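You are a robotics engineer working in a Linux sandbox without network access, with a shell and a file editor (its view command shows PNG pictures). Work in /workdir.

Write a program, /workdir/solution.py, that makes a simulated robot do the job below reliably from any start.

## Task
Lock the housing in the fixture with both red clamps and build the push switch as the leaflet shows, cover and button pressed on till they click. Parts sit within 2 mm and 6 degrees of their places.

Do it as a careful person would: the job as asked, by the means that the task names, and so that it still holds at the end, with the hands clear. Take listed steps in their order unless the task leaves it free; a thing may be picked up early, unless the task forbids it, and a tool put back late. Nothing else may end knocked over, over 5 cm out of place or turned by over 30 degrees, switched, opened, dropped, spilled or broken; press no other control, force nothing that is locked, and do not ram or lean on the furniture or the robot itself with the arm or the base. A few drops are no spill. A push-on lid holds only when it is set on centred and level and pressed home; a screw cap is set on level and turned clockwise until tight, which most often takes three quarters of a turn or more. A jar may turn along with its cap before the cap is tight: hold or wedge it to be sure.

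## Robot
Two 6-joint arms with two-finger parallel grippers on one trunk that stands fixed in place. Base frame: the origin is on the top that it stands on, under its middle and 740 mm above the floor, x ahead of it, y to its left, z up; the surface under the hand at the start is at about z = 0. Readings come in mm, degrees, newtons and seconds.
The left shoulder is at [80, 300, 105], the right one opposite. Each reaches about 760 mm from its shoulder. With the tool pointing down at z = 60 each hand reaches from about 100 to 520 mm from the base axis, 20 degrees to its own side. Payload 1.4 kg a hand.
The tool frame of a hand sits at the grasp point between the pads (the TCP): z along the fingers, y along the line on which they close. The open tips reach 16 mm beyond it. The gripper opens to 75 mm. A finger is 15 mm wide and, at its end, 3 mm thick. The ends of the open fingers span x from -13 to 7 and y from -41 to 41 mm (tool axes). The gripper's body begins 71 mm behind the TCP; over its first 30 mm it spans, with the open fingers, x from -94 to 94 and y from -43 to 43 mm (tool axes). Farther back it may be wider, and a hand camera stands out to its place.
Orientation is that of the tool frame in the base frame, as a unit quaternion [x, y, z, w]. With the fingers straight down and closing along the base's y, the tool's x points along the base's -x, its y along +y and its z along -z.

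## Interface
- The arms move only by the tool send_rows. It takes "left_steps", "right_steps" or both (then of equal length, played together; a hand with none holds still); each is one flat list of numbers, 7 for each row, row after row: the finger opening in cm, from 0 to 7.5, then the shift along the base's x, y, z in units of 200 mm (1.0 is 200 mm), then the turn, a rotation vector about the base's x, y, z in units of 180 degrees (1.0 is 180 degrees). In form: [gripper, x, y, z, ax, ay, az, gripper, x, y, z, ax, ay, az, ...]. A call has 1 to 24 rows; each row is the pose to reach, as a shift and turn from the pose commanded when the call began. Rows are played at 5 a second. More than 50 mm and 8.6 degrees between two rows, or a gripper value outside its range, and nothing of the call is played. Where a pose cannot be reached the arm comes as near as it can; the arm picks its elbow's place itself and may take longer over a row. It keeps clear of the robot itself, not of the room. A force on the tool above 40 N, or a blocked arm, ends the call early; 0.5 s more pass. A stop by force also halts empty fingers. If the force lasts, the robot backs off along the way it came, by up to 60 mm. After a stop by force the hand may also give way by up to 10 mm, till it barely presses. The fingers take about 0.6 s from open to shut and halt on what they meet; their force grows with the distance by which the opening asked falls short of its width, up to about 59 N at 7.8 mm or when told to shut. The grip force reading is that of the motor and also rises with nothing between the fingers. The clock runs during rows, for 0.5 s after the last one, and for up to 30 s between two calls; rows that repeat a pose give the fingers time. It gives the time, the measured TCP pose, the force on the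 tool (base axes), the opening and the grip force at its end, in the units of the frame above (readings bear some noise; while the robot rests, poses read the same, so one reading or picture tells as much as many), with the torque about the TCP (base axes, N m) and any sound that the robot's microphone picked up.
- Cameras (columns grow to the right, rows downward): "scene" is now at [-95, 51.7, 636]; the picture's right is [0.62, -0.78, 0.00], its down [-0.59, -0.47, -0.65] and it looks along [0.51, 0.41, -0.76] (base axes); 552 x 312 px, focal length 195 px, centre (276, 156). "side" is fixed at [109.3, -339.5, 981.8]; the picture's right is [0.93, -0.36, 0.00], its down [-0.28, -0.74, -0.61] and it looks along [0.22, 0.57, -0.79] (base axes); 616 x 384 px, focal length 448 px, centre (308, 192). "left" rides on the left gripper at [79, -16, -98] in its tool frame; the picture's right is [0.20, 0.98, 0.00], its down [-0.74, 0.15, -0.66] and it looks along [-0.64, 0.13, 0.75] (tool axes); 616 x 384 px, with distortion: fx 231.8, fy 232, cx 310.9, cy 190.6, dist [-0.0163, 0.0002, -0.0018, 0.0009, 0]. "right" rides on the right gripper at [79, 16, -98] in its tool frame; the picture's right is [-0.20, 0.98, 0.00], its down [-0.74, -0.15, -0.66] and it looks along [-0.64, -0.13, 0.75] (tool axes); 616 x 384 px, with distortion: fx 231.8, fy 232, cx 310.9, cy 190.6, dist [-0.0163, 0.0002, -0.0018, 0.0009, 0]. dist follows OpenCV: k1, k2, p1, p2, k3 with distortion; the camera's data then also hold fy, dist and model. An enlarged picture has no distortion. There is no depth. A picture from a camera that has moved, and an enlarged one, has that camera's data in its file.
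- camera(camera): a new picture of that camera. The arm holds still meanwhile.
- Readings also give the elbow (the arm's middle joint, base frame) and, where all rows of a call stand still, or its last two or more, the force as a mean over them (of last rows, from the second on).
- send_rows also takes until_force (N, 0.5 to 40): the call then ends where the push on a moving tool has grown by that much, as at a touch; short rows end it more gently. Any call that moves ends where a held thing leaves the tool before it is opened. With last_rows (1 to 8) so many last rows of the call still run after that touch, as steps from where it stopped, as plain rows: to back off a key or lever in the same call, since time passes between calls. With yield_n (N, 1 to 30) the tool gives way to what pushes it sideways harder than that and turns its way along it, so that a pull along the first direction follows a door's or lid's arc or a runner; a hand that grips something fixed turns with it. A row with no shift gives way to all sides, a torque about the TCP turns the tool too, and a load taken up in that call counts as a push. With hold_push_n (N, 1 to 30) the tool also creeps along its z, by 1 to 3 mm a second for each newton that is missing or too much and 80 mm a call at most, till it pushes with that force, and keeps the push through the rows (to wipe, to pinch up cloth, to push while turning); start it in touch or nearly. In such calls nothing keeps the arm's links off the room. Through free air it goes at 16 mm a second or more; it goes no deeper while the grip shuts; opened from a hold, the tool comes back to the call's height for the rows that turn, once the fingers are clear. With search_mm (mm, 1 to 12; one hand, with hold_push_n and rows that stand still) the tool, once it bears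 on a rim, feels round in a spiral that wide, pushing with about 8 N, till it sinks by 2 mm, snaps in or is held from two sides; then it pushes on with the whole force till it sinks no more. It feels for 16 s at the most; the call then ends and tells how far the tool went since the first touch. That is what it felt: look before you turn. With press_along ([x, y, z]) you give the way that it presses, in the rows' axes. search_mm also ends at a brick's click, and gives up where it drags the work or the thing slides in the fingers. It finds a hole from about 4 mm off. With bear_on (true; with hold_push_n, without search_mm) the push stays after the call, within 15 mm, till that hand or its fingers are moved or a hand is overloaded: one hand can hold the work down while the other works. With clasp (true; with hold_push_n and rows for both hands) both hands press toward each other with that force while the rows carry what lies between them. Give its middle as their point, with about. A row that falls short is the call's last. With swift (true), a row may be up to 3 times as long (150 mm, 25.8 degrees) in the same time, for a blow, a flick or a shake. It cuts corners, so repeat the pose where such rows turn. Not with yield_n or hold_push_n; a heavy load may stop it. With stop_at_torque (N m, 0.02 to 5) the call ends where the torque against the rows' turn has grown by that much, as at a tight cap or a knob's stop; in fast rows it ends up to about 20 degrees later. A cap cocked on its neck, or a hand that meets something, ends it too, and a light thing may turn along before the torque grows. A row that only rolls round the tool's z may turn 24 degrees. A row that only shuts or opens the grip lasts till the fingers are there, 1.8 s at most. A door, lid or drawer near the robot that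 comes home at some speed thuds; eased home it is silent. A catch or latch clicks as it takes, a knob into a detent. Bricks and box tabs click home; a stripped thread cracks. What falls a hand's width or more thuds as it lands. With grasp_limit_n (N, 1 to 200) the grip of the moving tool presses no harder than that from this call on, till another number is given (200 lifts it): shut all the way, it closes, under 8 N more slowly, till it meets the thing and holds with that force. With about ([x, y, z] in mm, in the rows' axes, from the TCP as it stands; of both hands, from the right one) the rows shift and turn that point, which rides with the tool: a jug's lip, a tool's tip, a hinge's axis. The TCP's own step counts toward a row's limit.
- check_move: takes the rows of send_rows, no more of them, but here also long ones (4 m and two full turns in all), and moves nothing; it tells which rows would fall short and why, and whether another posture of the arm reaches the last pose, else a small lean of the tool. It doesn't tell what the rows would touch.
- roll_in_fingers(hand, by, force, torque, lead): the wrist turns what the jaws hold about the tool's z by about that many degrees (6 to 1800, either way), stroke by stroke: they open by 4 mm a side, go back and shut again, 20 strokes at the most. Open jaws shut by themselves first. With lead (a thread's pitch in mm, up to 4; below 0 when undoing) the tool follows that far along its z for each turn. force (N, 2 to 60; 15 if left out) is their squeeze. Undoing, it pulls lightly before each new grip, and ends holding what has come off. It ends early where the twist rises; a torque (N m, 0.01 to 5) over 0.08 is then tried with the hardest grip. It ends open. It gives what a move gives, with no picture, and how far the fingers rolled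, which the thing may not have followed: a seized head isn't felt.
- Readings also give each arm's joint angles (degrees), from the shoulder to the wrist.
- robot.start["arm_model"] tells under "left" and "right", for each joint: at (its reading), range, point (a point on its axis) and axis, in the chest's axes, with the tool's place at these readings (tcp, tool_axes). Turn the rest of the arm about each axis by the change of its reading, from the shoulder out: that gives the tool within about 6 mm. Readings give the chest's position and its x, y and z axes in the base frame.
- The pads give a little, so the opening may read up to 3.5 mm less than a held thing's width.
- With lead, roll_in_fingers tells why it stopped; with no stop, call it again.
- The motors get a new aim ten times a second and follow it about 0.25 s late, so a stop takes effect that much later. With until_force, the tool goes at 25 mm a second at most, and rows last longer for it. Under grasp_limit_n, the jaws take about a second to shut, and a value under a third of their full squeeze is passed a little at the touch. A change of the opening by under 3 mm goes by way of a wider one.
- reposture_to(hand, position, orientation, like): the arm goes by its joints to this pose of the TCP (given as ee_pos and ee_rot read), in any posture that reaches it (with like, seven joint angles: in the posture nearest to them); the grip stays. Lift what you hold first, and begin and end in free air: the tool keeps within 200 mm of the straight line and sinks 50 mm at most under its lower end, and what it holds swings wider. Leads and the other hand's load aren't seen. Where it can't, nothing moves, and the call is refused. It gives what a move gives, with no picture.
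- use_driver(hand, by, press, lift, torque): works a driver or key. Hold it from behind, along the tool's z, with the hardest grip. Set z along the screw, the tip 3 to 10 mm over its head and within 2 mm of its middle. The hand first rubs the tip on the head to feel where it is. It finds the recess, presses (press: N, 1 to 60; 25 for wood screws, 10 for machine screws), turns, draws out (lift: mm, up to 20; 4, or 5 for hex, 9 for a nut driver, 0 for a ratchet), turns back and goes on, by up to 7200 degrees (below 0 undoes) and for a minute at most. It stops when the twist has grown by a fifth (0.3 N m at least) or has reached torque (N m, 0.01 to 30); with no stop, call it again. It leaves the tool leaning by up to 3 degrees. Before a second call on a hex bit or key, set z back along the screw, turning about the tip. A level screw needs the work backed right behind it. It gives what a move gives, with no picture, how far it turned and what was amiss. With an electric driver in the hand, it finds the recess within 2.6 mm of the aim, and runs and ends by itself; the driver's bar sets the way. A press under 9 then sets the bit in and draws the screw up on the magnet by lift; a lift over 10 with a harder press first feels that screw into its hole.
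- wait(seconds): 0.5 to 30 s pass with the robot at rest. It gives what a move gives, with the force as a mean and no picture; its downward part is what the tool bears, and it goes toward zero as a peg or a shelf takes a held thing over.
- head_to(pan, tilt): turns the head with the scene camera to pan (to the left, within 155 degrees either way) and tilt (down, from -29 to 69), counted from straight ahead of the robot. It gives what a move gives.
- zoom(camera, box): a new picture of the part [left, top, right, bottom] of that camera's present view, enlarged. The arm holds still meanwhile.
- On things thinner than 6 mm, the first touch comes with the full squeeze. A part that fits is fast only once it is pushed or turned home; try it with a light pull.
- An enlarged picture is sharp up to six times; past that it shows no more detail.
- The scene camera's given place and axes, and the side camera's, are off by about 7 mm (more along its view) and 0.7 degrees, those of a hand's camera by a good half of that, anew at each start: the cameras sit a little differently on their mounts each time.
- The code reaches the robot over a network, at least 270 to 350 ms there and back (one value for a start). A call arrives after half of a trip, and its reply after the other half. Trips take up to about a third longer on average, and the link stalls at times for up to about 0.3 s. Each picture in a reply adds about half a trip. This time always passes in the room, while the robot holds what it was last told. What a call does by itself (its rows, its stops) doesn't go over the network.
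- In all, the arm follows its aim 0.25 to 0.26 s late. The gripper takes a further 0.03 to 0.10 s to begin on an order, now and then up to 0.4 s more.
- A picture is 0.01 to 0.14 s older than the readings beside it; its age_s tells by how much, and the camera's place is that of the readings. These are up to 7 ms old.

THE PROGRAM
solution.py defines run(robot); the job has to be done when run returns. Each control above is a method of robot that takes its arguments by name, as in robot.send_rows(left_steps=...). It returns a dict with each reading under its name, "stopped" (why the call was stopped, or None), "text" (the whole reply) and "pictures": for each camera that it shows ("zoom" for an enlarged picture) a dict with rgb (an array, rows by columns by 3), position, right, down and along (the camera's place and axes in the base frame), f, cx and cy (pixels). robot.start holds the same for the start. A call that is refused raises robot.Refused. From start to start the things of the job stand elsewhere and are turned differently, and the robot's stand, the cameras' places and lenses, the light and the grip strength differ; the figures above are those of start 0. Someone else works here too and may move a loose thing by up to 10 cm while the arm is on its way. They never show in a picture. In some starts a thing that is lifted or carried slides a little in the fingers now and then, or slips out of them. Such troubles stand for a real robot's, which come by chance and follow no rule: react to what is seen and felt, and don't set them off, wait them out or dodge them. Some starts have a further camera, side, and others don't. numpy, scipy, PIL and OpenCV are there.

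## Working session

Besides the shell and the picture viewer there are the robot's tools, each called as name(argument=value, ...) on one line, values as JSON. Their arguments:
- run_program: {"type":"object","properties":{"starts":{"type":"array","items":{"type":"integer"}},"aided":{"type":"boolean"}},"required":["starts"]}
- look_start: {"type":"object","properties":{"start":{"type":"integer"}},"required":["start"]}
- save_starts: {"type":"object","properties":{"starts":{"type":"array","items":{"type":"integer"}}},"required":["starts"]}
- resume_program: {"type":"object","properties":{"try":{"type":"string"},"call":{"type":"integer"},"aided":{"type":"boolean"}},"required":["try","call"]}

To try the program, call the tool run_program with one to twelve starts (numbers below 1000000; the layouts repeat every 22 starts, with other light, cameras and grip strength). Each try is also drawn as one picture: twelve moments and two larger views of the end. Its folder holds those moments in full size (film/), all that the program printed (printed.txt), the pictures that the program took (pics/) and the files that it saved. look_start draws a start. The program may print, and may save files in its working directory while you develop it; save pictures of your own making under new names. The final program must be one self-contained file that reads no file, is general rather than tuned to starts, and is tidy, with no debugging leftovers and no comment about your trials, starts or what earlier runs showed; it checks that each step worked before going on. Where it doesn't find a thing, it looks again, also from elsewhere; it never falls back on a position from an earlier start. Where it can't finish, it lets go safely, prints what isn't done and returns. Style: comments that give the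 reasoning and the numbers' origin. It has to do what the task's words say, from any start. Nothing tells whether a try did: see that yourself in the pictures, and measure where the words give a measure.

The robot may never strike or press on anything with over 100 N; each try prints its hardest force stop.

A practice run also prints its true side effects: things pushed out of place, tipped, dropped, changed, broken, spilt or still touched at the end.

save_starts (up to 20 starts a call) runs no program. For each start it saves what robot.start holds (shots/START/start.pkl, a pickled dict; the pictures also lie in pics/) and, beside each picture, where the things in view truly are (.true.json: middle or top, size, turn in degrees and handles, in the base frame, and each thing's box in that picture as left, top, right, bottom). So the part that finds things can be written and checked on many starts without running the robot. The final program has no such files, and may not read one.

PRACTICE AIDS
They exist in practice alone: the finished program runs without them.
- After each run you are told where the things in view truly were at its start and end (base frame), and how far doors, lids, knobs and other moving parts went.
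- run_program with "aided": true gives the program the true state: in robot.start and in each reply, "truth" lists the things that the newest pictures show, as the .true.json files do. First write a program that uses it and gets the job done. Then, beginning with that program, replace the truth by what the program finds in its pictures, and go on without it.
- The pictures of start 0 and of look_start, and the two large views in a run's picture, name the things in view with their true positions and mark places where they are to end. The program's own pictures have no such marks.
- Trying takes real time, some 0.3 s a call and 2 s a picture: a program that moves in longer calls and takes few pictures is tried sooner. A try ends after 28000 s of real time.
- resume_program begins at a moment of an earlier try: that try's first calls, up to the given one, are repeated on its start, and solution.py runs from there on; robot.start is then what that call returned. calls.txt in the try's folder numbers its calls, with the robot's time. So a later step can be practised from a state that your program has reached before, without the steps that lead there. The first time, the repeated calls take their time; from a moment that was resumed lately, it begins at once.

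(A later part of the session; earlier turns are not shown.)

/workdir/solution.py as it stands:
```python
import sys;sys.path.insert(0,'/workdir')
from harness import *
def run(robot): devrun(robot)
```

```bash
cd /workdir; ls; wc -l parts/*.py; cat build.py; cat head.txt
```

```text
KEEP
__pycache__
ba.py
ba2.py
ba3.py
build.py
cal0.py
cal1.py
cal2.py
dims.py
dimsfinger.py
dimsfix.py
ed.py
fr.py
fr2.py
harness.py
head.txt
layouts.json
lib.py
mktruth.py
mont.py
parts
parts_bak_ctx4
parts_bak_ctx7
parts_bak_ctx8
pics
runs
safe_037.py
shots
solution.py
src
start0
stiff.py
t1.py
t10.py
t11.py
t12.py
t13.py
t14.py
t2.py
t3.py
t4.py
t5.py
t6.py
t7.py
t8.py
t9.py
tab.py
tr.sh
v
   103 parts/10_geom.py
   157 parts/20_shape.py
   154 parts/25_body.py
   169 parts/30_models.py
   123 parts/40_fit.py
   122 parts/45_search.py
   116 parts/50_belief.py
   235 parts/60_arm.py
   234 parts/70_cell.py
   278 parts/75_finding.py
   270 parts/80_planning.py
   313 parts/85_handling.py
   117 parts/90_job.py
  2391 total
# build.py final|dev [cp path]  -> solution.py
import sys,glob,re,ast
def final():
    src=open('/workdir/head.txt').read()
    for f in sorted(glob.glob('/workdir/parts/*.py')):
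        t=open(f).read().strip('\n')
        t='\n'.join(l for l in t.split('\n') if not re.match(r'\s*say\(',l))
        src+=('' if src.endswith('"""\n') else '\n\n')+t+'\n'
    ast.parse(src);return src
if sys.argv[1]=='final': s=final()
else: s="import sys;sys.path.insert(0,'/workdir')\nfrom harness import *\ndef run(robot): devrun(robot%s)\n"%(','+repr(glob.glob(sys.argv[2])[0]) if len(sys.argv)>2 else '')
open(sys.argv[3] if len(sys.argv)>3 else '/workdir/solution.py','w').write(s)
"""Clamp the housing in the fixture and build the push switch on it.

The leaflet's order is: housing into the nest, both clamps shut, contact unit, orange terminal on the
left, green terminal on the right, both cord grips, pilot lamp, cover, button.

The pockets leave under half a millimetre of play, while the arms' readings are off by millimetres and
degrees.  So the program goes by sight: it fits wire-frame shapes of the things to enlarged pictures,
and one filter keeps the poses of all things together with the errors of the joints and the cameras.
A held part and its seat are measured in the same picture, so those errors drop out between them.

Each step is a loop that asks where its part is now and does the next useful thing: find it, rake it
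nearer, pick it up, set it down for a better grasp, fit it or press it.  The loop ends when the part
is seen in its seat and, for clamps, cover and button, the click bears that out.  A part that was moved,
has slid or has dropped is thus simply taken up again from wherever it is.
"""
```

```bash
cd /workdir; cat parts/75_finding.py; cat parts/90_job.py
```

```text
# ======================================================================================
# Finding things.  The head camera gives hints; a hand camera checks each from close by, and looks
# behind whatever hides the bench from the head.
# ======================================================================================

Hint = namedtuple("Hint", "quality place")
FAIR = 1.25     # a fit's quality is its support plus its score: up to 2, mostly over this if true and under 1.1 if not


class Finder(Cell):
    def __init__(self, robot):
        super().__init__(robot)
        self.order = list(SIDES)        # the arm nearer to the fixture comes first
        self.calibrated, self.pan = set(), 0
        self.patience = 60              # how many more searching looks the job may take
        self.hints = {kind: [] for kind in PARTS.values()}
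        self.visited = {kind: [] for kind in PARTS.values()}
        self.bench = np.zeros(GRID.shape[:2], bool)     # where bare bench was seen
        self.unseen = np.ones(GRID.shape[:2])           # how likely a missing part is to lie there

    def in_range(self, points):
        """Loose things lie in front of the panel and not much beyond an arm's length."""
        normal, distance = self.wall()
        from_shoulder = np.hypot(points[..., 0] - 60, np.abs(points[..., 1]) - 300)
        return (points[..., 0] > -120) & (from_shoulder < 820) & (points @ normal < distance)

    def freedom(self, view, name):
        """How a thing on the bench may differ from a guess T, as seen by this camera."""
        def covariance(T):
            self.belief.put(name, T, level_spread(T, 100, 0.3, 0.1 if tilt_of(T) < 1 else 1.5, 30))
            return self.belief.doubt(view.camera, name)
        return covariance

    def adopt(self, view, name, fit):
        self.freedom(view, name)(fit.guess)
        self.belief.observe(view.camera, name, fit.T, fit.information, fit.pull, fit_floor(view, name, fit.T))
        view.T = self.pose(view.camera)
        self.known.add(name)

    # ---- From the head ------------------------------------------------------------------

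    def overview(self):
        """The head camera's view, put together from nine enlarged pictures.  Each has its own
        exposure, so it is matched to the plain picture."""
        self.robot.head_to(pan=self.pan, tilt=62)
        plain = self.robot.camera(camera="scene")["pictures"]["scene"]["rgb"]
        height, width = np.array(plain.shape[:2]) // 3
        tiles = []
        for top, left in product(height * np.arange(3), width * np.arange(3)):
            tile = self.robot.zoom(camera="scene", box=[int(v) for v in (left, top, left + width, top + height)])["pictures"]["zoom"]
            small = cv2.resize(tile["rgb"], (width, height), interpolation=cv2.INTER_AREA)
            gain = np.median((plain[top:top + height, left:left + width] + 1.0) / (small + 1.0), (0, 1))
            tiles.append({**tile, "rgb": np.clip(tile["rgb"] * gain, 0, 255).astype(np.uint8)})
        view = View({**tiles[0], "rgb": np.vstack([np.hstack([tile["rgb"] for tile in tiles[k:k + 3]]) for k in (0, 3, 6)])})
        view.camera, self.belief.read["head"] = "scene camera", view.given
        return view

    def calibrate_head(self, view):
        """Find how the head camera truly sits, from where it sees the arms' base plates."""
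        self.belief.put(view.camera, np.eye(4), spread(6, 6, 9, 0.5, 0.5, 0.5), "head")
        doubt, others = self.belief.doubt(view.camera, None), STAND[:-2] + self.solids()[len(STAND):]
        fit = max((fit_shape([view], plates_shape(), np.eye(4), doubt, others, shift(x, y), 5) for x in (-10, 0, 10) for y in (-10, 0, 10)),
                  key=lambda fit: fit.merit)
        say("plates", round(fit.support, 2), fmt(fit.T))
        if fit.support > 0.5:
            self.belief.observe(view.camera, None, fit.T, fit.information, fit.pull, spread(1, 1, 1, 0.2, 0.2, 0.1))
        view.T = self.pose(view.camera)

    def find_furniture(self, search, name):
        """The fixture is found by its teal sensor, the leaflet by its white sheet, which faces the robot
        from behind the fixture.  Both have many like edges side by side, so the fit is started afresh
        from all round the first result."""
        def allowed(points):
            if name == "fixture":
                return self.in_range(points) & (np.hypot(*points[:, :2].T) < 800)
            across, behind, _ = apply(inv(self.pose("fixture")), points).T
            return (np.abs(across) < 550) & (np.abs(behind - 300) < 200)

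        view, kind, fits = search.view, KINDS[name], []
        for place in search.patches(kind, kind.coloured[:, 2].mean(), (350, 0), 750, allowed)[:3]:
            facing = np.degrees(np.arctan2(place[1], place[0])) - 90
            reach, turns = (130, (facing - 70, facing + 70)) if name == "leaflet" else (8, None)
            fits.append(search.locate(kind, place, reach, [np.eye(4)], self.freedom(view, name), turns))
        fit = max(filter(None, fits), key=lambda fit: fit.quality, default=None)
        if fit and fit.quality > 1.0:
            guess, step = fit.guess, 0.6 * kind.grain
            for _ in range(2):
                starts = [fit.T @ upright(x, y, np.degrees(turn / kind.radius)) for x, y, turn in product((-step, 0, step), repeat=3)]
                fit = max((fit_shape([view], kind.sketch, guess, self.freedom(view, name)(guess), search.others, T, step / 2) for T in starts),
                          key=lambda fit: fit.merit)
            say("plates", name, fit.support)
            fit.guess = guess
            self.adopt(view, name, fit)
            search.others = self.occluders(view)

    def note_hints(self, search, middle, reach, within):
        """Note where the missing parts may lie, and what was seen of the bench within so many mm."""
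        view = search.view
        for name in {PARTS[name]: name for name in PARTS if name not in self.known}.values():
            kind, hints = kind_of(name), self.hints[PARTS[name]]
            for place in search.patches(kind, kind.coloured[:, 2].mean(), middle, reach, self.in_range)[:5]:
                fit = search.locate(kind, place, 0.45 * kind.radius, [np.eye(4)], self.freedom(view, name))
                if fit and fit.quality > 0.85:
                    hints.append(Hint(fit.quality, apply(fit.T, kind.coloured.mean(0))))
            hints.sort(key=lambda hint: -hint.quality)
            hints[:] = [hint for k, hint in enumerate(hints) if all(norm(hint.place - other.place) > 15 for other in hints[:k])][:4]
            say('hints', name, [(round(q, 2), np.round(p[:2])) for q, p in hints])
        cells = GRID.reshape(-1, 3) + (0, 0, 8)
        seen = (search.in_sight(cells) & (np.linalg.norm(cells - view.eye, axis=1) < within)).reshape(self.unseen.shape)
        self.bench |= seen & (sample_image(search.bench, view.project(GRID)) > 0.5) & self.in_range(GRID)
        self.unseen[ndimage.binary_erosion(seen)] *= 0.15

    def look_round(self):
        for arm in self.arms.values():
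            self.park(arm)
        view = self.overview()
        view.T = self.pose(view.camera)
        self.note_hints(self.search(view), self.pose("fixture")[:3, 3], 560, 1300)

    def survey(self):
        """Fold the arms where they are and find the fixture, the leaflet and hints of the parts.  Then
        swing the arms outward, as far as the back panel allows, and look at what they hid."""
        for arm in self.arms.values():
            self.park(arm)
        for self.pan in (0, 35, -35, 70, -70):
            view = self.overview()
            self.calibrate_head(view)
            search = self.search(view)
            for name in ("fixture", "leaflet"):
                if name not in self.known and (name == "fixture" or "fixture" in self.known):
                    self.find_furniture(search, name)
            if "leaflet" in self.known:
                break
        else:
            raise Setback("the fixture or the leaflet is not to be seen")
        middle = self.pose("fixture")[:3, 3]
        self.order.sort(key=lambda side: norm(middle - shoulder(side)))
        self.unseen = 1 / (1 + (np.linalg.norm(GRID - middle, axis=2) / 550) ** 6)
        self.note_hints(search, middle, 560, 1300)
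        for arm in self.arms.values():
            postures = FOLDED + np.outer(np.arange(0, 56, 5) * SIDES[arm.side], np.eye(6)[0])
            normal, distance = self.wall()
            # 90 mm are left for what hangs on the panel, such as the row of sockets.
            clear = (carried(tool_frame(arm.side, postures), hand_balls(FULL_OPENING, arm.mount)) @ normal).max(1) < distance - 90
            arm.parked = postures[max(clear.cumprod().sum() - 1, 0)]
            self.park(arm)
        if min(len([hint for hint in self.hints[kind] if hint.quality > FAIR]) - list(PARTS.values()).count(kind) for kind in self.hints) < 0:
            self.look_round()
        for name, end in CLAMPS.items():
            self.belief.put(name, clamp_pose(end, 0), spread(0.3, 0.3, 0.3, 0.1, 0.1, 3), "fixture")
            self.known.add(name)

    # ---- From a hand --------------------------------------------------------------------

    def call_on(self, arm):
        """Give an arm the floor.  The first time, it learns its errors from views of the fixture."""
        self.park(self.arms[OTHER[arm.side]])
        if arm.side in self.calibrated:
            return
        arm.get_in_step()
        self.calibrate_camera(arm)
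        used = []
        for x, distance in ((0, 280), (-70, 190), (70, 190), (0, 190)):
            postures = self.viewpoints(arm, apply(self.pose("fixture"), (x, 0, NEST_TOP)), distance, self.known - {"leaflet"})[:12]
            if self.travel_to_any(arm, sorted(postures, key=lambda q: -min([norm(q - other) for other in used] + [50]))):
                used.append(arm.joints)
                self.look(arm, "fixture", *CLAMPS, *["leaflet"] * (distance > 200))
        self.calibrated.add(arm.side)

    def travel_to_any(self, arm, postures):
        for posture in postures[:3]:
            route = self.route(arm, posture)
            if route is not None:
                arm.follow(route)
                return True
        return False

    def sees_well(self, arm, place, distance):
        camera = self.pose(arm.camera)
        ray = apply(inv(camera), place)
        sight = unit(camera[:3, 3] - place)[2]
        hand = [solid.moved(arm.T) for solid in finger_solids(arm.opening)]
        return (norm(ray) < 1.5 * distance and (np.abs(ray[:2]) < (0.9 * ray[2], 0.55 * ray[2])).all() and 0.7 < sight < 0.98
                and not hidden(place + lattice((-25, 25), (-25, 25), [30]), camera[:3, 3], self.solids([arm.side]) + hand).any())

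    def go_and_see(self, place, distance, afresh=False):
        """Bring a hand camera to see a place.  Gives its arm, or None."""
        for side in self.order:
            arm = self.arms[side]
            if not afresh and side in self.calibrated and self.sees_well(arm, place, distance):
                return arm
            if len(self.viewpoints(arm, place, distance)):
                self.call_on(arm)
                postures = self.viewpoints(arm, place, distance)
                if self.travel_to_any(arm, [q for q in postures if not afresh or norm(q - arm.joints) > 25]):
                    return arm
        return None

    def inspect(self, arm, name, place):
        """Look closely at a place.  Gives whether the part lies there, upright or else in another rest."""
        kind = kind_of(name)
        reach = 35 + kind.radius
        view = arm.picture(place + lattice((-reach, reach), (-reach, reach), (-10, 15)))
        search, fits = self.search(view), []
        upright_rest, *other_rests = kind.rests()
        for rests, handicap in (([upright_rest], 0), (other_rests, 0.1)):
            height = np.mean([apply(rest, kind.coloured)[:, 2] for rest in rests])
            patches = [(patch, 0.45 * kind.radius) for patch in search.patches(kind, height, place, reach, self.in_range)[:2]]
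            if all(norm((patch - place)[:2]) > 20 for patch, _ in patches):     # glare may have washed its colour out
                patches.append((place, 20))
            for patch, leeway in patches:
                fit = search.locate(kind, patch, leeway, rests, self.freedom(view, name))
                say("inspect", name, np.round(patch), len(rests), fit and (round(fit.support, 2), round(fit.score, 2), round(fit.margin, 2), fmt(fit.T)))
                if fit and fit.support > 0.45 and search.in_sight(apply(fit.T, kind.corners)).mean() > 0.5:
                    fits.append((fit.quality - handicap, fit))
            quality, fit = max(fits, key=lambda entry: entry[0], default=(0, None))
            if quality > 1.55:
                break
        if quality > 1.15:
            self.adopt(view, name, fit)
        return quality > 1.15

    def check_hint(self, name):
        """Follow the best hint of a part, from another side if it has been there before."""
        kind = PARTS[name]
        quality, place = hint = self.hints[kind].pop(0)
        visits = sum(norm(place - other) < 25 for other in self.visited[kind])
        if visits > 1 or any(solid.distance(place) < 2 for solid in self.solids(SIDES)):
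            return
        self.visited[kind].append(place)
        arm = self.go_and_see(place, 190, afresh=visits > 0)
        if arm and self.inspect(arm, name, place):
            if norm((self.pose(name)[:3, 3] - place)[:2]) > 25:     # it may have been its twin beside it
                self.hints[kind].insert(0, hint)
        elif arm and quality > FAIR:
            self.suspect(place)         # someone has moved it
            self.note_hints(self.search(arm.picture()), place, 160, 520)

    def explore(self):
        """Look at the stretch of bench where a missing part is likeliest to lie."""
        cells = GRID.reshape(-1, 3) + (0, 0, 1)
        covered = np.min([solid.distance(cells) for solid in self.solids(SIDES)], 0).reshape(self.unseen.shape) < 0
        near_bench = ndimage.binary_dilation(self.bench, iterations=8)
        weight = ndimage.gaussian_filter(self.unseen * (near_bench & self.in_range(GRID) & ~covered), 2.5) * ~covered
        target = GRID[np.unravel_index(weight.argmax(), weight.shape)]
        say("explore", target, weight.max())
        arm = self.go_and_see(target, 260, afresh=True)
        if arm:
            self.note_hints(self.search(arm.picture()), target, 260, 520)
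        self.unseen[np.linalg.norm(GRID - target, axis=2) < 50] *= 0.4

    def find(self, name):
        """Search until a part is found.  The surest hint of any missing part is followed first, so that
        one part is not taken for another.  Without hints the hands explore, and once the head looks again."""
        searches = 0
        while name not in self.known:
            hinted = [other for other in PARTS if other not in self.known and self.hints[PARTS[other]]]
            if hinted:
                self.check_hint(max(hinted, key=lambda other: self.hints[PARTS[other]][0].quality))
            elif searches < 15 and self.patience > 0:
                searches, self.patience = searches + 1, self.patience - 1
                (self.look_round if searches == 4 else self.explore)()
            else:
                self.visited[PARTS[name]].clear()
                raise Setback(f"the {name} is not to be found")

    def lose(self, name):
        """The part is not where it was believed to be, but is most likely near."""
        place, kind = self.pose(name)[:3, 3] * (1, 1, 0), PARTS[name]
        self.known.discard(name)
        self.hints[kind], self.visited[kind] = [Hint(FAIR + 0.1, place + (0, 0, 12))], []
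        self.unseen[:] = 0.02
        self.suspect(place)

    def suspect(self, place):
        """A part that was moved or dropped lies within about 100 mm."""
        self.unseen += np.exp(-0.5 * np.square(np.linalg.norm(GRID - place, axis=2) / 100))

# ======================================================================================
# The job
# ======================================================================================

STEPS = ["housing", *CLAMPS, *list(PARTS)[1:]]      # the leaflet's order


class Job(Handler):
    troubles = 0        # setbacks since the last recovery

    def deliver(self, arm, giving_up=False):
        """Fit the held part, or set it down if a new grasp serves better, at worst where it came from."""
        name = arm.held
        grasp = Grasp(inv(self.belief.value[name]), arm.width)
        (fitting,), (turn,) = ([np.inf], [0]) if giving_up else self.fitting_costs(arm, name, [grasp])
        staging, touch, rest = self.staging(arm, name, grasp) if fitting > STAGING else (np.inf, None, None)
        say("deliver", name, fitting, staging, touch is not None and fmt(touch))
        if fitting < staging:
            self.presses[name] = 0
            self.insert(arm, turn)
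        elif np.isfinite(staging):
            self.set_down(arm, touch, rest)
        else:
            self.set_down(arm, self.source, self.source)

    def advance(self, name):
        """Do whatever brings a step nearer to its end, judging by where things are now."""
        self.attempt = None
        holders = [arm for arm in self.arms.values() if arm.held]
        if name in CLAMPS:
            self.turn_clamp(name)
        elif holders:
            self.deliver(holders[0])
        elif name not in self.known:
            self.find(name)
        elif self.belief.parent[name] and self.off_seat(name)[0] < 10 and self.presses[name] < 2:
            self.press(name)
        else:
            self.fetch(name)

    def fetch(self, name):
        """Pick a part up, unless it is better raked to an easier place first.  Slender ones may tip over."""
        grasp, size = self.choose_grasp(name), kind_of(name).size
        raking = 15 + 3 * size[2] / min(size[:2])
        stroke = self.choose_stroke(name) if grasp[0] > raking - 5 and not self.belief.parent[name] else [np.inf]
        if raking + stroke[0] < grasp[0]:
            self.rake(stroke[1], name, *stroke[2:])
        elif np.isfinite(grasp[0]):
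            self.pick(grasp[1], name, *grasp[2:])
        else:
            self.lose(name)         # a fresh look may show it otherwise
            raise Setback(f"the {name} cannot be gripped")

    def recover(self):
        """After a setback: note what failed, find out what the hands hold, and get them into free air."""
        if self.attempt:
            self.failures.append(self.attempt)
        for arm in self.arms.values():
            if arm.held:
                arm.set_fingers(0)
                if arm.opening < max(arm.width - 8, 2):
                    self.lose(arm.held)
                    arm.held = None
            elif arm.grip == 0 and arm.opening > 2:
                arm.set_fingers(arm.opening + 12)
            if self.clearance(arm, arm.joints[None], arm.opening, self.obstacles(arm), floor=TALLEST_PART)[0] < TRAVEL_ROOM:
                arm.withdraw(self.retreat(arm))

    def retreat(self, arm):
        """Where to draw a hand back to: straight up or along its fingers.  If even that has failed, the clearest way aslant."""
        def clearness(T):
            room = self.clearance(arm, arm.way_out(T), arm.opening, self.obstacles(arm))
            return room[-1] + 3 * room.min()

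        if self.troubles > 1:
            return max((shift(*rot_z(bearing) @ (25, 0, 25)) @ arm.T for bearing in self.random.uniform(0, 360, 8)), key=clearness)
        return max((backed_off(arm.T, 35, vertical) for vertical in (True, False)), key=lambda T: min(arm.room(arm.solve(T)), 0))

    def insist(self, action, done, tries):
        """Repeat an action until it is done, recovering from setbacks."""
        for _ in range(tries):
            if done():
                break
            try:
                if self.troubles:
                    self.recover()
                self.troubles = 0
                action()
            except Exception as trouble:        # a refused call or a failed computation is a setback too
                print(f"setback: {trouble}")
                say("SETBACK", trouble, "" if isinstance(trouble, Setback) else __import__("traceback").format_exc())
                self.troubles += 1
        return done()

    def build(self):
        if not self.insist(self.survey, lambda: "left clamp" in self.known, 3):
            return
        for name in PARTS:      # all are found first, so that the fingers can keep clear of them
            self.insist(lambda: self.find(name), lambda: name in self.known, 2)
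        for name in STEPS:
            self.stages.clear()
            if not self.insist(lambda: self.advance(name), lambda: name in self.fitted, 24):
                return

    def finish(self):
        for arm in self.arms.values():
            self.insist(lambda: self.deliver(arm, giving_up=True), lambda: not arm.held, 3)
            self.insist(lambda: self.park(arm), arm.is_parked, 3)
        missing = [name for name in STEPS if name not in self.fitted]
        print("not done: " + ", ".join(missing) if missing else "the switch is built and clamped")


def run(robot):
    job = Job(robot)
    job.build()
    job.finish()
```

```bash
cd /workdir; cat parts/60_arm.py parts/70_cell.py
```

```text
# ======================================================================================
# Moving one arm.  Paths are planned in the joint angles that the arm is believed to truly have.
# ======================================================================================

BACKLASH = np.array([0.19, 0.07, 0, 0, 0.1, 0.07])      # degrees that a link trails its motor
FRICTION = np.array([[-0.3, -1.1, -0.6, -0.75, -0.67, -0.45],     # degrees that a motor trails its command,
                     [0.27, 0.65, 0.75, 0.55, 0.67, 0.53]])        # when its angle falls and when it rises
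CLOSE = 300                                             # mm from a shoulder
STIFFNESS = 0.5                                         # N for each mm that the command lies below a touch


class Setback(Exception):
    """A step did not work out.  Things may have changed, so look again before going on."""


class Barred(Setback):
    """The robot would not go that near to its own body.  Nothing has moved."""


class Arm:
    def __init__(self, robot, side, belief):
        self.robot, self.side, self.belief = robot, side, belief
        self.tool, self.camera = side + " tool", side + " camera"
        self.command = self.motors(robot.start)
        self.mount = inv(tool_frame(side, self.command)) @ View(robot.start["pictures"][side]).given
        belief.add_arm(side, self.command, self.mount)
        self.grip = self.opening = FULL_OPENING
        self.lag = FRICTION + [-BACKLASH, BACKLASH]
        self.in_step = False        # whether the robot's commanded pose is known exactly
        self.held, self.width = None, 0.0       # the part between the fingers
        self.parked = np.r_[self.command[0], FOLDED[1:]]
        self.sounds, self.force = [], 0.0       # what was heard, and the last upward force on the tool

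    @property
    def joints(self):
        read = self.belief.read[self.side]
        return read + self.belief.bias(self.side, read)

    @property
    def T(self):
        return self.belief.pose(self.tool)

    def solve(self, T):
        return joints_at(self.side, T @ inv(self.belief.value[self.tool]))

    @property
    def offsets(self):
        return self.belief.value[self.side][:6]

    def is_parked(self):
        return norm(self.belief.read[self.side] - self.parked) < 6

    def room(self, joints):
        return joint_room(joints - self.offsets)

    def guard(self, joints, opening):
        """Distance of the hand from where the robot refuses to take it; that goes by the joint readings."""
        frames, balls = link_frames(self.side, joints - self.offsets), hand_balls(opening, self.mount)
        hand, upper_arm = carried(frames[-1], balls), (frames[1][:, None, :3, 3], frames[2][:, None, :3, 3], UPPER_ARM_GUARD)
        return np.min([(off_segment(hand, a, b) - balls[:, 3]).min(1) - radius for a, b, radius in (*GUARDS, upper_arm)], 0)

    def motors(self, reply):
        """The joint readings are rounded, so they give the hand's turn and the TCP reading its place."""
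        q, sign = reply[self.side + "_joint angles"], SIDES[self.side]
        rough = tool_frame(self.side, [-sign * q[0], q[1], q[3] - 90, q[4] - 90, sign * (q[5] - 90), sign * q[6]])
        return joints_at(self.side, pose(rough[:3, :3], reply[self.side + "_ee_pos"]))

    def passed(self, motor_path):
        """The links follow their motors through the backlash."""
        links = self.belief.read[self.side]
        for motors in motor_path:
            links = np.clip(links, motors - BACKLASH, motors + BACKLASH)
        self.belief.arm_moved(self.side, links)

    def rows(self, commands):
        origin, rows = tool_frame(self.side, self.command), []
        for T in tool_frame(self.side, commands):
            turn = Rotation.from_matrix(T[:3, :3] @ origin[:3, :3].T).as_rotvec() / np.pi
            rows += [self.grip / 10, *(T - origin)[:3, 3] / 200, *turn]
        return {self.side + "_steps": [float(v) for v in rows]}

    def send(self, commands, **options):
        """Play joint commands as rows.  Gives the motors' angles at the end.  Near its guards the robot
        is asked first, because a move that it cuts short leaves the commanded pose unknown."""
        commands = np.array(commands)
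        if self.in_step and (commands != self.command).any() and self.guard(commands + self.offsets, self.grip).min() < 15:
            if "robot's body" in self.robot.check_move(**self.rows(commands[::-1 - len(commands) // 24][::-1]))["text"]:
                raise Barred(f"the {self.side} arm would come too near to the robot's body")
        for first in range(0, len(commands), 24):
            reply = self.robot.send_rows(**self.rows(commands[first:first + 24]), **options)
            self.command = commands[first:first + 24][-1]
            self.opening, self.force = reply[self.side + "_opening"], reply[self.side + "_wrist_force"][2]
            self.sounds += [line for line in reply["text"].splitlines() if line.startswith("heard")]
            trouble = reply["stopped"] or next((words for words in ("out of reach", "leant on") if words in reply["text"]), None)
            if trouble:
                self.command, self.in_step = self.motors(reply), False
                self.passed([self.command])
                raise Setback(f"the {self.side} arm reports: {trouble}")
        return self.motors(reply)

    def get_in_step(self):
        """Rows count from the commanded pose, which is not told.  This sets it outright, in free air.
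        Close to its body the robot refuses that; the guess then has to serve for the way out."""
        if not self.in_step:
            T = tool_frame(self.side, self.command)
            with suppress(self.robot.Refused):
                reply = self.robot.reposture_to(hand=self.side, position=T[:3, 3].tolist(),
                                                orientation=Rotation.from_matrix(T[:3, :3]).as_quat().tolist())
                self.passed([self.motors(reply)])
                self.in_step = True

    def lead_to(self, commands, command):
        """Append steps up to a command, none over 8 degrees or 35 mm (25 mm with a load)."""
        stride = 25 if self.held else 35
        tools = tool_frame(self.side, np.linspace(commands[-1], command, 9))
        length = 8 * np.linalg.norm(np.diff(tools[:, :3, 3], axis=0), axis=1).max()
        turn = 8 * Rotation.from_matrix(tools[1:, :3, :3] @ tools[:-1, :3, :3].transpose(0, 2, 1)).magnitude().max()
        count = int(np.ceil(max(length / stride, np.degrees(turn) / 8, 0.1)))
        commands += list(np.linspace(commands[-1], command, count + 1)[1:])

    def follow(self, path, touching=False):
        """Go along joint angles.  Each joint's command leads it by the lag that its friction causes in
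        that direction; the lags are learnt from free moves."""
        start = at = self.belief.read[self.side]
        goals, run, commands = start + np.array(path) - self.joints, np.zeros(6), [self.command]
        goals += self.belief.bias(self.side, start) - self.belief.bias(self.side, goals)
        for goal in goals:
            step = np.where(np.abs(goal - at) > 0.04, goal - at, 0)
            at, run = at + step, np.where(step * run < 0, step, run + step)
            led = at + self.lag[(step > 0).astype(int), range(6)]
            held = np.clip(commands[-1], *(at + 0.6 * self.lag))        # well short of slipping
            self.lead_to(commands, np.where(step != 0, led, held))
        motors = self.send(commands[1:] + commands[-1:] * 2)
        self.passed(goals - goals[-1] + motors if norm(goals[-1] - start) > 3 and not touching else [motors])
        if not touching and norm(np.diff(tool_frame(self.side, [motors, goals[-1]])[:, :3, 3], axis=0)) > 20:
            self.relax()
            raise Setback(f"something is in the {self.side} arm's way")
        lag = np.clip(self.command - self.belief.read[self.side], *(2 * FRICTION + [-BACKLASH, BACKLASH]))
        for j in np.flatnonzero((np.abs(run) > 1) & (np.abs(run) < 20) & (not touching)):
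            self.lag[int(run[j] > 0), j] += 0.25 * (lag[j] - self.lag[int(run[j] > 0), j])

    def nudge(self, change):
        """Turn some joints by a little.  A joint that sticks is asked for more each time, starting from
        less than its usual lag, because it cannot be stopped once it slips."""
        at, way = self.belief.read[self.side], np.sign(change)
        lead = way * np.maximum(way * (self.command - at), 0.8 * way * self.lag[(way > 0).astype(int), range(6)])
        commands = [self.command]
        self.lead_to(commands, np.where(way != 0, at + change + lead, self.command))
        self.passed([self.send(commands[1:] + commands[-1:] * 2)])

    def line(self, *poses, step=8.0):
        """Joint angles along straight lines from the present pose through the given ones."""
        path = []
        for A, B in zip((self.T, *poses), poses):
            twist = to_twist(inv(A) @ B)
            count = int(np.ceil(max(norm(twist[:3]) / step, norm(twist[3:]) / 4, 0.1)))
            path += [A @ from_twist(twist * t) for t in np.linspace(0, 1, count + 1)[1:]]
        return self.solve(np.array(path))

    def move(self, *poses, step=8.0, touching=False):
        path = self.line(*poses, step=step)
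        if self.room(path).min() < -0.8:
            raise Setback(f"a move is beyond the {self.side} arm's joints")
        self.follow(path, touching=touching)

    def way_out(self, *poses):
        """A path as nearly along the lines as the joints allow, with 5 degrees to spare while the command is in doubt."""
        spare = 0 if self.in_step else 5
        path = np.clip(self.line(*poses), JOINT_LOW + self.offsets + spare, JOINT_HIGH + self.offsets - spare)
        return np.r_[[self.joints], path[np.isfinite(path).all(1)]]

    def withdraw(self, *poses):
        self.follow(self.way_out(*poses), touching=True)

    def settle(self, T, within=0.5, height=1.5, point=(0, 0, TIP)):
        """Come to rest with a point of the tool where T puts it, within so many mm across and in
        height.  Friction leaves each joint that moves about 0.2 degrees off, so the last corrections
        use only the shoulder, for height, and the wrist, whose levers are short.
        Gives whether it had to move."""
        fine = [1, 3, 4, 5]
        for attempt in range(12):
            *links, tool = link_frames(self.side, self.joints)
            axes = np.array([link[:3, axis] for link, axis in zip(links, JOINT_AXES)])
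            levers = np.radians(np.cross(axes, apply(tool, point) - [link[:3, 3] for link in links]))
            turn = Rotation.from_matrix(T[:3, :3] @ self.T[:3, :3].T).as_rotvec(degrees=True)
            change = np.zeros(6)
            change[fine] = np.linalg.solve(np.c_[levers, axes @ T[:3, 2]][fine].T,
                                           np.r_[apply(T, point) - apply(self.T, point), turn @ T[:3, 2]])
            if norm(turn - change @ axes) > 1.0 + 0.1 * attempt or np.abs(change).max() > 2:
                self.move(T, step=15)
                continue
            reach = np.maximum(np.linalg.norm(levers, axis=1), 1.0)
            change[np.abs(change) * reach < np.array([1, height, 1, within, within, within]) * (1 + 0.08 * attempt)] = 0
            if not change.any():
                break
            self.nudge(change)
        return attempt > 0

    def dip(self, point):
        """The turn of the joints that lowers a point by 1 mm.  The shoulder is about level with the work,
        so it does that alone, and the joints that would stir the point sideways can stay stuck."""
        return np.eye(6)[1] * np.degrees(1 / (norm((point - shoulder(self.side))[:2]) - 20))

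    def sink(self, joints):
        """The like for the fingertips down at the bench.  Close to the shoulder the elbow has to help, or they would swing inward."""
        tip, *moved = tool_frame(self.side, joints + np.eye(6)[:3] * [[0], [1], [1]])[:, :3] @ (0, 0, TIP, 1)
        if reach_of(tip) > CLOSE:
            return self.dip(tip)
        return np.r_[0, np.linalg.lstsq((moved - tip).T, (0, 0, -1), rcond=None)[0], 0, 0, 0]

    def relax(self):
        """Stop pushing."""
        self.follow([self.joints], touching=True)

    def set_fingers(self, opening, **options):
        self.grip = float(np.clip(opening, 0, FULL_OPENING))
        self.passed([self.send([self.command] * 3, **options)])

    def picture(self, points=None):
        """A view of the hand camera, enlarged on the points if they are given."""
        (width, height), lens = self.robot.start["pictures"][self.side]["rgb"].shape[1::-1], self.robot.start["pictures"][self.side]
        zoom = 1
        if points is not None:
            seen = apply(inv(self.belief.pose(self.camera)), points)
            uv = np.clip(lens["f"] * seen[:, :2] / np.maximum(seen[:, 2:], 1) + (lens["cx"], lens["cy"]), 0, (width, height))
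            zoom = min(6, *((width, height) / (np.ptp(uv, axis=0) + 1)))
        if zoom < 1.1:
            view = View(self.robot.camera(camera=self.side)["pictures"][self.side])
        else:
            half = np.array([width, height]) / zoom / 2
            middle = np.clip((uv.min(0) + uv.max(0)) / 2, half, (width, height) - half)
            view = View(self.robot.zoom(camera=self.side, box=[*(middle - half).tolist(), *(middle + half).tolist()])["pictures"]["zoom"])
        self.passed([joints_at(self.side, view.given @ inv(self.mount))])
        view.camera, view.T = self.camera, self.belief.pose(self.camera)
        return view
# ======================================================================================
# The work cell: what stands where, and how to move and look among it
# ======================================================================================

PARTS = {"housing": "housing", "contact unit": "contact unit", "orange terminal": "orange terminal",
         "green terminal": "green terminal", "first cord grip": "cord grip", "second cord grip": "cord grip",
         "lamp": "lamp", "cover": "cover", "button": "button"}
CLAMPS = {"left clamp": -1, "right clamp": 1}
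FIT_FLOOR = spread(0.15, 0.15, 0.15, 0.15, 0.15, 0.15)      # the shapes are not more exact than this
TRAVEL_ROOM, TALLEST_PART = 15.0, 40.0


def kind_of(name):
    return KINDS["clamp" if name in CLAMPS else PARTS.get(name, name)]


def fit_floor(view, name, T):
    """The error of a fit that no number of edges removes.  Most of it lies along the line of sight:
    distance shows only in a thing's size, and blur moves a whole outline by up to half a pixel."""
    sight = apply(inv(T), view.eye)
    error = np.r_[sight, 0, 0, 0] * (0.05 + 0.5 * norm(sight) / view.f) / kind_of(name).radius
    return FIT_FLOOR * (100 if name == "leaflet" else 1) + np.outer(error, error)


def gaps(points, radii, solids):
    """For each set of balls, its least distance (at most 30 mm) from the bodies."""
    room, low, high = np.full(len(points), 30.0), points.min(1) - 80, points.max(1) + 80
    for solid in solids:
        near = ((solid.corners.max(0) > low) & (solid.corners.min(0) < high)).all(1)
        if near.any():
            room[near] = np.minimum(room[near], (solid.distance(points[near]) - radii).min(1))
    return room


class Cell:
    def __init__(self, robot):
        self.robot, self.belief = robot, Belief()
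        self.arms = {side: Arm(robot, side, self.belief) for side in SIDES}
        self.known, self.swatches = set(), {}
        self.random = np.random.default_rng(1)

    def pose(self, name):
        return self.belief.pose(name)

    # ---- What stands in the way ---------------------------------------------------------

    def solids(self, but=()):
        """All bodies that are known, except the named things and arms, as they hide things."""
        solids = list(STAND)
        for name in sorted(self.known - set(but)):
            T = self.pose(name)
            solids += [solid.moved(T) for solid in kind_of(name).shape.solids]
        for side, arm in self.arms.items():
            if side not in but:
                solids += arm_solids(side, arm.joints, arm.opening, arm.mount)
        return solids

    def obstacles(self, arm, but=None):
        """What an arm has to keep clear of.  The other arm will be parked by then; it gets 25 mm more
        room, since the errors of both add up."""
        other = self.arms[OTHER[arm.side]]
        return self.solids((*SIDES, arm.held, but)) + [solid.grown(25) for solid in arm_solids(other.side, other.parked, FULL_OPENING, other.mount)]

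    def wall(self):
        """The bench ends in a panel behind the leaflet.  Gives its normal and its distance."""
        if not {"fixture", "leaflet"} <= self.known:
            return np.array([1.0, 0, 0]), 1e4
        normal = self.pose("fixture")[:3, 1]
        return normal, (apply(self.pose("leaflet"), KINDS["leaflet"].corners) @ normal).max()

    def clearance(self, arm, joints, opening, solids, load=None, floor=0.0, daring=0.0):
        """Least distance (mm, at most 30) of the arm from anything, for each set of joint angles.
        The load is given as points in the tool frame; the robot's guards count less by the daring."""
        balls = hand_balls(opening, arm.mount)
        if load is not None:
            balls = np.r_[balls, np.c_[load, np.zeros(len(load))]]
        frames = link_frames(arm.side, joints)
        points = np.concatenate([carried(frames[-1], balls), carried(frames[2], FOREARM_BALLS)], 1)
        radii, (normal, distance) = np.r_[balls[:, 3], FOREARM_BALLS[:, 3]], self.wall()
        room = (np.minimum(points[..., 2] - floor, distance - points @ normal) - radii).min(1)
        return np.min([room, gaps(points, radii, solids), arm.guard(joints, opening) + daring], 0)

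    def load_points(self, name, T):
        """Points that stand for a thing at the pose T in the tool."""
        return apply(T, np.r_[kind_of(name).corners[::2], kind_of(name).sketch.samples[::4, :3]])

    def route(self, arm, goal):
        """The shortest free way to these joint angles through a few sampled postures, or None."""
        arm.get_in_step()
        solids = self.obstacles(arm)
        load = self.load_points(arm.held, self.belief.value[arm.held]) if arm.held else None
        ends = np.array([arm.joints, goal])

        def room(joints):
            """Room from the known bodies and, apart from that, from a layer that holds any unknown part."""
            opening = max(arm.opening, arm.grip)
            return np.c_[self.clearance(arm, joints, opening, solids, load, daring=100), self.clearance(arm, joints, opening, [], load, TALLEST_PART)]

        # The ends may lie close to things; more room is asked the farther the arm is from them.
        at_ends, weights = room(ends), np.array([7, 7, 6, 4, 4, 2.0])      # mm that the hand moves per degree

        def free(joints):
            away = np.linalg.norm((joints[:, None] - ends) * weights, axis=2)[..., None]
            return (room(joints) >= np.minimum(TRAVEL_ROOM, (at_ends - 0.5 + 0.1 * away).min(1))).all(1)

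        def between(a, b):
            return np.linspace(a, b, 2 + int(norm((b - a) * weights) / 12))

        tools = tool_frame(arm.side, ends)
        raised = np.concatenate([joints_at(arm.side, shift(z=z) @ tools) for z in (40, 90, 150)])
        nodes = np.r_[ends, raised, [(end[0], *FOLDED[1:5], end[5]) for end in ends]]
        nodes = nodes[(np.arange(len(nodes)) < 2) | (arm.room(nodes) > 0)]
        checked = {}
        for extra in (0, 40, 160):
            mix = self.random.dirichlet(np.full(len(nodes), 2 / len(nodes)), extra) @ nodes + self.random.normal(0, 18, (extra, 6))
            mix = mix[arm.room(mix) > 0]
            nodes = np.r_[nodes, mix[free(mix)]] if len(mix) else nodes
            cost = np.linalg.norm((nodes[:, None] - nodes) * weights, axis=2) + 30
            for edge in (edge for edge, passable in checked.items() if not passable):
                cost[edge] = cost[edge[::-1]] = 0
            for _ in range(150):
                before = csgraph.dijkstra(cost, indices=1, return_predecessors=True)[1]
                route = [0]
                while route[-1] not in (1, -9999):
                    route.append(before[route[-1]])
                if route[-1] != 1:
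                    break
                for edge in zip(route, route[1:]):
                    if edge not in checked:
                        checked[edge] = free(between(*nodes[list(edge)])).all()
                    if not checked[edge]:
                        cost[edge] = cost[edge[::-1]] = 0
                        break
                else:
                    return nodes[route[1:]]
        return None

    def travel(self, arm, goal):
        route = self.route(arm, goal)
        if route is None:
            raise Setback(f"no free way for the {arm.side} arm")
        arm.follow(route)
        arm.get_in_step()

    def park(self, arm):
        if not arm.is_parked():
            self.travel(arm, arm.parked + arm.offsets)

    # ---- Looking ------------------------------------------------------------------------

    def occluders(self, view, but=()):
        """What can hide things in this view.  Of its own arm a hand camera sees only the fingers."""
        for arm in self.arms.values():
            if view.camera == arm.camera:
                hand = finger_solids(arm.opening) + [block((-98, 8), (-70, 70), (-90, -52))]
                return self.solids((*but, arm.side)) + [solid.moved(arm.T) for solid in hand]
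        return self.solids(but)

    def search(self, view, but=()):
        return Search(view, self.occluders(view, but), self.swatches.setdefault(view.camera, []))

    def calibrate_camera(self, arm):
        """Find how the hand camera truly sits, from where it sees the fingertips."""
        arm.set_fingers(30)
        view = arm.picture(apply(arm.T, lattice((-30, 12), (-35, 35), (-15, 22))))
        doubt = self.belief.doubt(arm.camera, arm.tool)
        starts = [arm.T @ shift(x, y) for x in (-5, 0, 5) for y in (-5, 0, 5)]
        fit = max((fit_shape([view], finger_shape(arm.opening), arm.T, doubt, start=T, capture=2.5) for T in starts),
                  key=lambda fit: fit.support)
        if fit.support > 0.6:
            self.belief.observe(arm.camera, arm.tool, fit.T, fit.information, fit.pull, FIT_FLOOR)
        return fit.support > 0.6

    def fit(self, view, name, expected=None):
        """Fit a thing near where it is expected, starting from several sides if that is in doubt."""
        kind, view.T = kind_of(name), self.pose(view.camera)
        expected = self.pose(name) if expected is None else expected
        doubt, others = self.belief.doubt(view.camera, name) + FIT_FLOOR, self.occluders(view, [name])
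        scale = np.r_[1, 1, 1, [np.radians(kind.radius)] * 3]
        variances, axes = np.linalg.eigh(doubt * scale * scale[:, None])
        sigmas = np.sqrt(variances[::-1][:3])
        starts = [expected] + [expected @ from_twist(k * sigma * axis / scale)
                               for sigma, axis in zip(sigmas, axes.T[::-1]) if sigma > 0.7 for k in (-1.5, 1.5)]
        if sigmas[0] > 2.5:
            search, turn = self.search(view, [name]), min(20, np.sqrt(doubt[5, 5])) * (kind.period > 0)
            trials = [search.slide(kind, expected @ upright(0, 0, k * turn), min(3.5 * sigmas[0], 60)) for k in (-2, -1, 0, 1, 2)]
            starts = [expected] + [T for _, T in sorted(trials, key=lambda trial: -trial[0])[:3]]
        capture = np.clip(sigmas[0], 1.0, kind.grain)
        fits = [fit_shape([view], kind.shape, expected, doubt, others, start, capture) for start in starts]
        return max(fits, key=lambda fit: fit.merit)

    def measure(self, view, name):
        """Fit a thing and, if it is there, take that in."""
        fit = self.fit(view, name)
        there = fit.merit > 0.35 and fit.length > 60
        if there:
            self.belief.observe(view.camera, name, fit.T, fit.information, fit.pull, fit_floor(view, name, fit.T))
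        return there

    def picture(self, arm, *names):
        """A view that takes in the named things, with room for the doubt about them."""
        points = []
        for name in names:
            margin = 4 + 3 * np.sqrt(np.linalg.eigvalsh(self.belief.doubt(arm.camera, name)[:3, :3])[-1])
            corners = apply(self.pose(name), kind_of(name).corners)
            points += [corners + margin * offset for offset in np.r_[np.eye(3), -np.eye(3)]]
        return arm.picture(np.concatenate(points))

    def look(self, arm, *names):
        """Take a picture and measure the things.  Gives whether each was where it was expected."""
        view = self.picture(arm, *names)
        return [self.measure(view, name) for name in names]

    def viewpoints(self, arm, target, distance, but=()):
        """Postures from which the hand camera sees a point, the best first.  It is then 22 degrees off
        the tool's axis, which is in the picture and clear of the fingers."""
        offset = target[:2] - shoulder(arm.side)[:2]
        heading, ray = np.degrees(np.arctan2(offset[1], offset[0])), rot_y(-22)[:, 2]
        poses, costs = [], []
        for roll, pitch, farther in product(range(-90, 91, 30), range(-80, 41, 15), (1, 1.25, 1.6, 2.1)):
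            R = rot_z(heading) @ rot_y(pitch) @ rot_z(roll) @ DOWN
            poses.append(pose(R, target - R @ (arm.mount[:3, 3] + ray * distance * farther)))
            costs.append(3 * farther + np.square((np.degrees(np.arccos(-(R @ ray)[2])) - 22) / 20))
        poses = np.array(poses)
        joints = arm.solve(poses)
        costs = np.array(costs) + np.linalg.norm(joints - arm.joints, axis=1) / 100
        solids, blockers = self.obstacles(arm), self.solids((*SIDES, arm.held, *but))
        load = self.load_points(arm.held, self.belief.value[arm.held]) if arm.held else None
        usable = np.flatnonzero(arm.room(joints) > 2)
        usable = usable[self.clearance(arm, joints[usable], arm.opening, solids, load, 20) > TRAVEL_ROOM + 2]
        patch = target + lattice((-12, 12), (-12, 12), [0])
        for k in usable:
            costs[k] += 8 * hidden(patch, apply(poses[k], arm.mount[:3, 3]), blockers).mean()
        return joints[usable[np.argsort(costs[usable])]]
```

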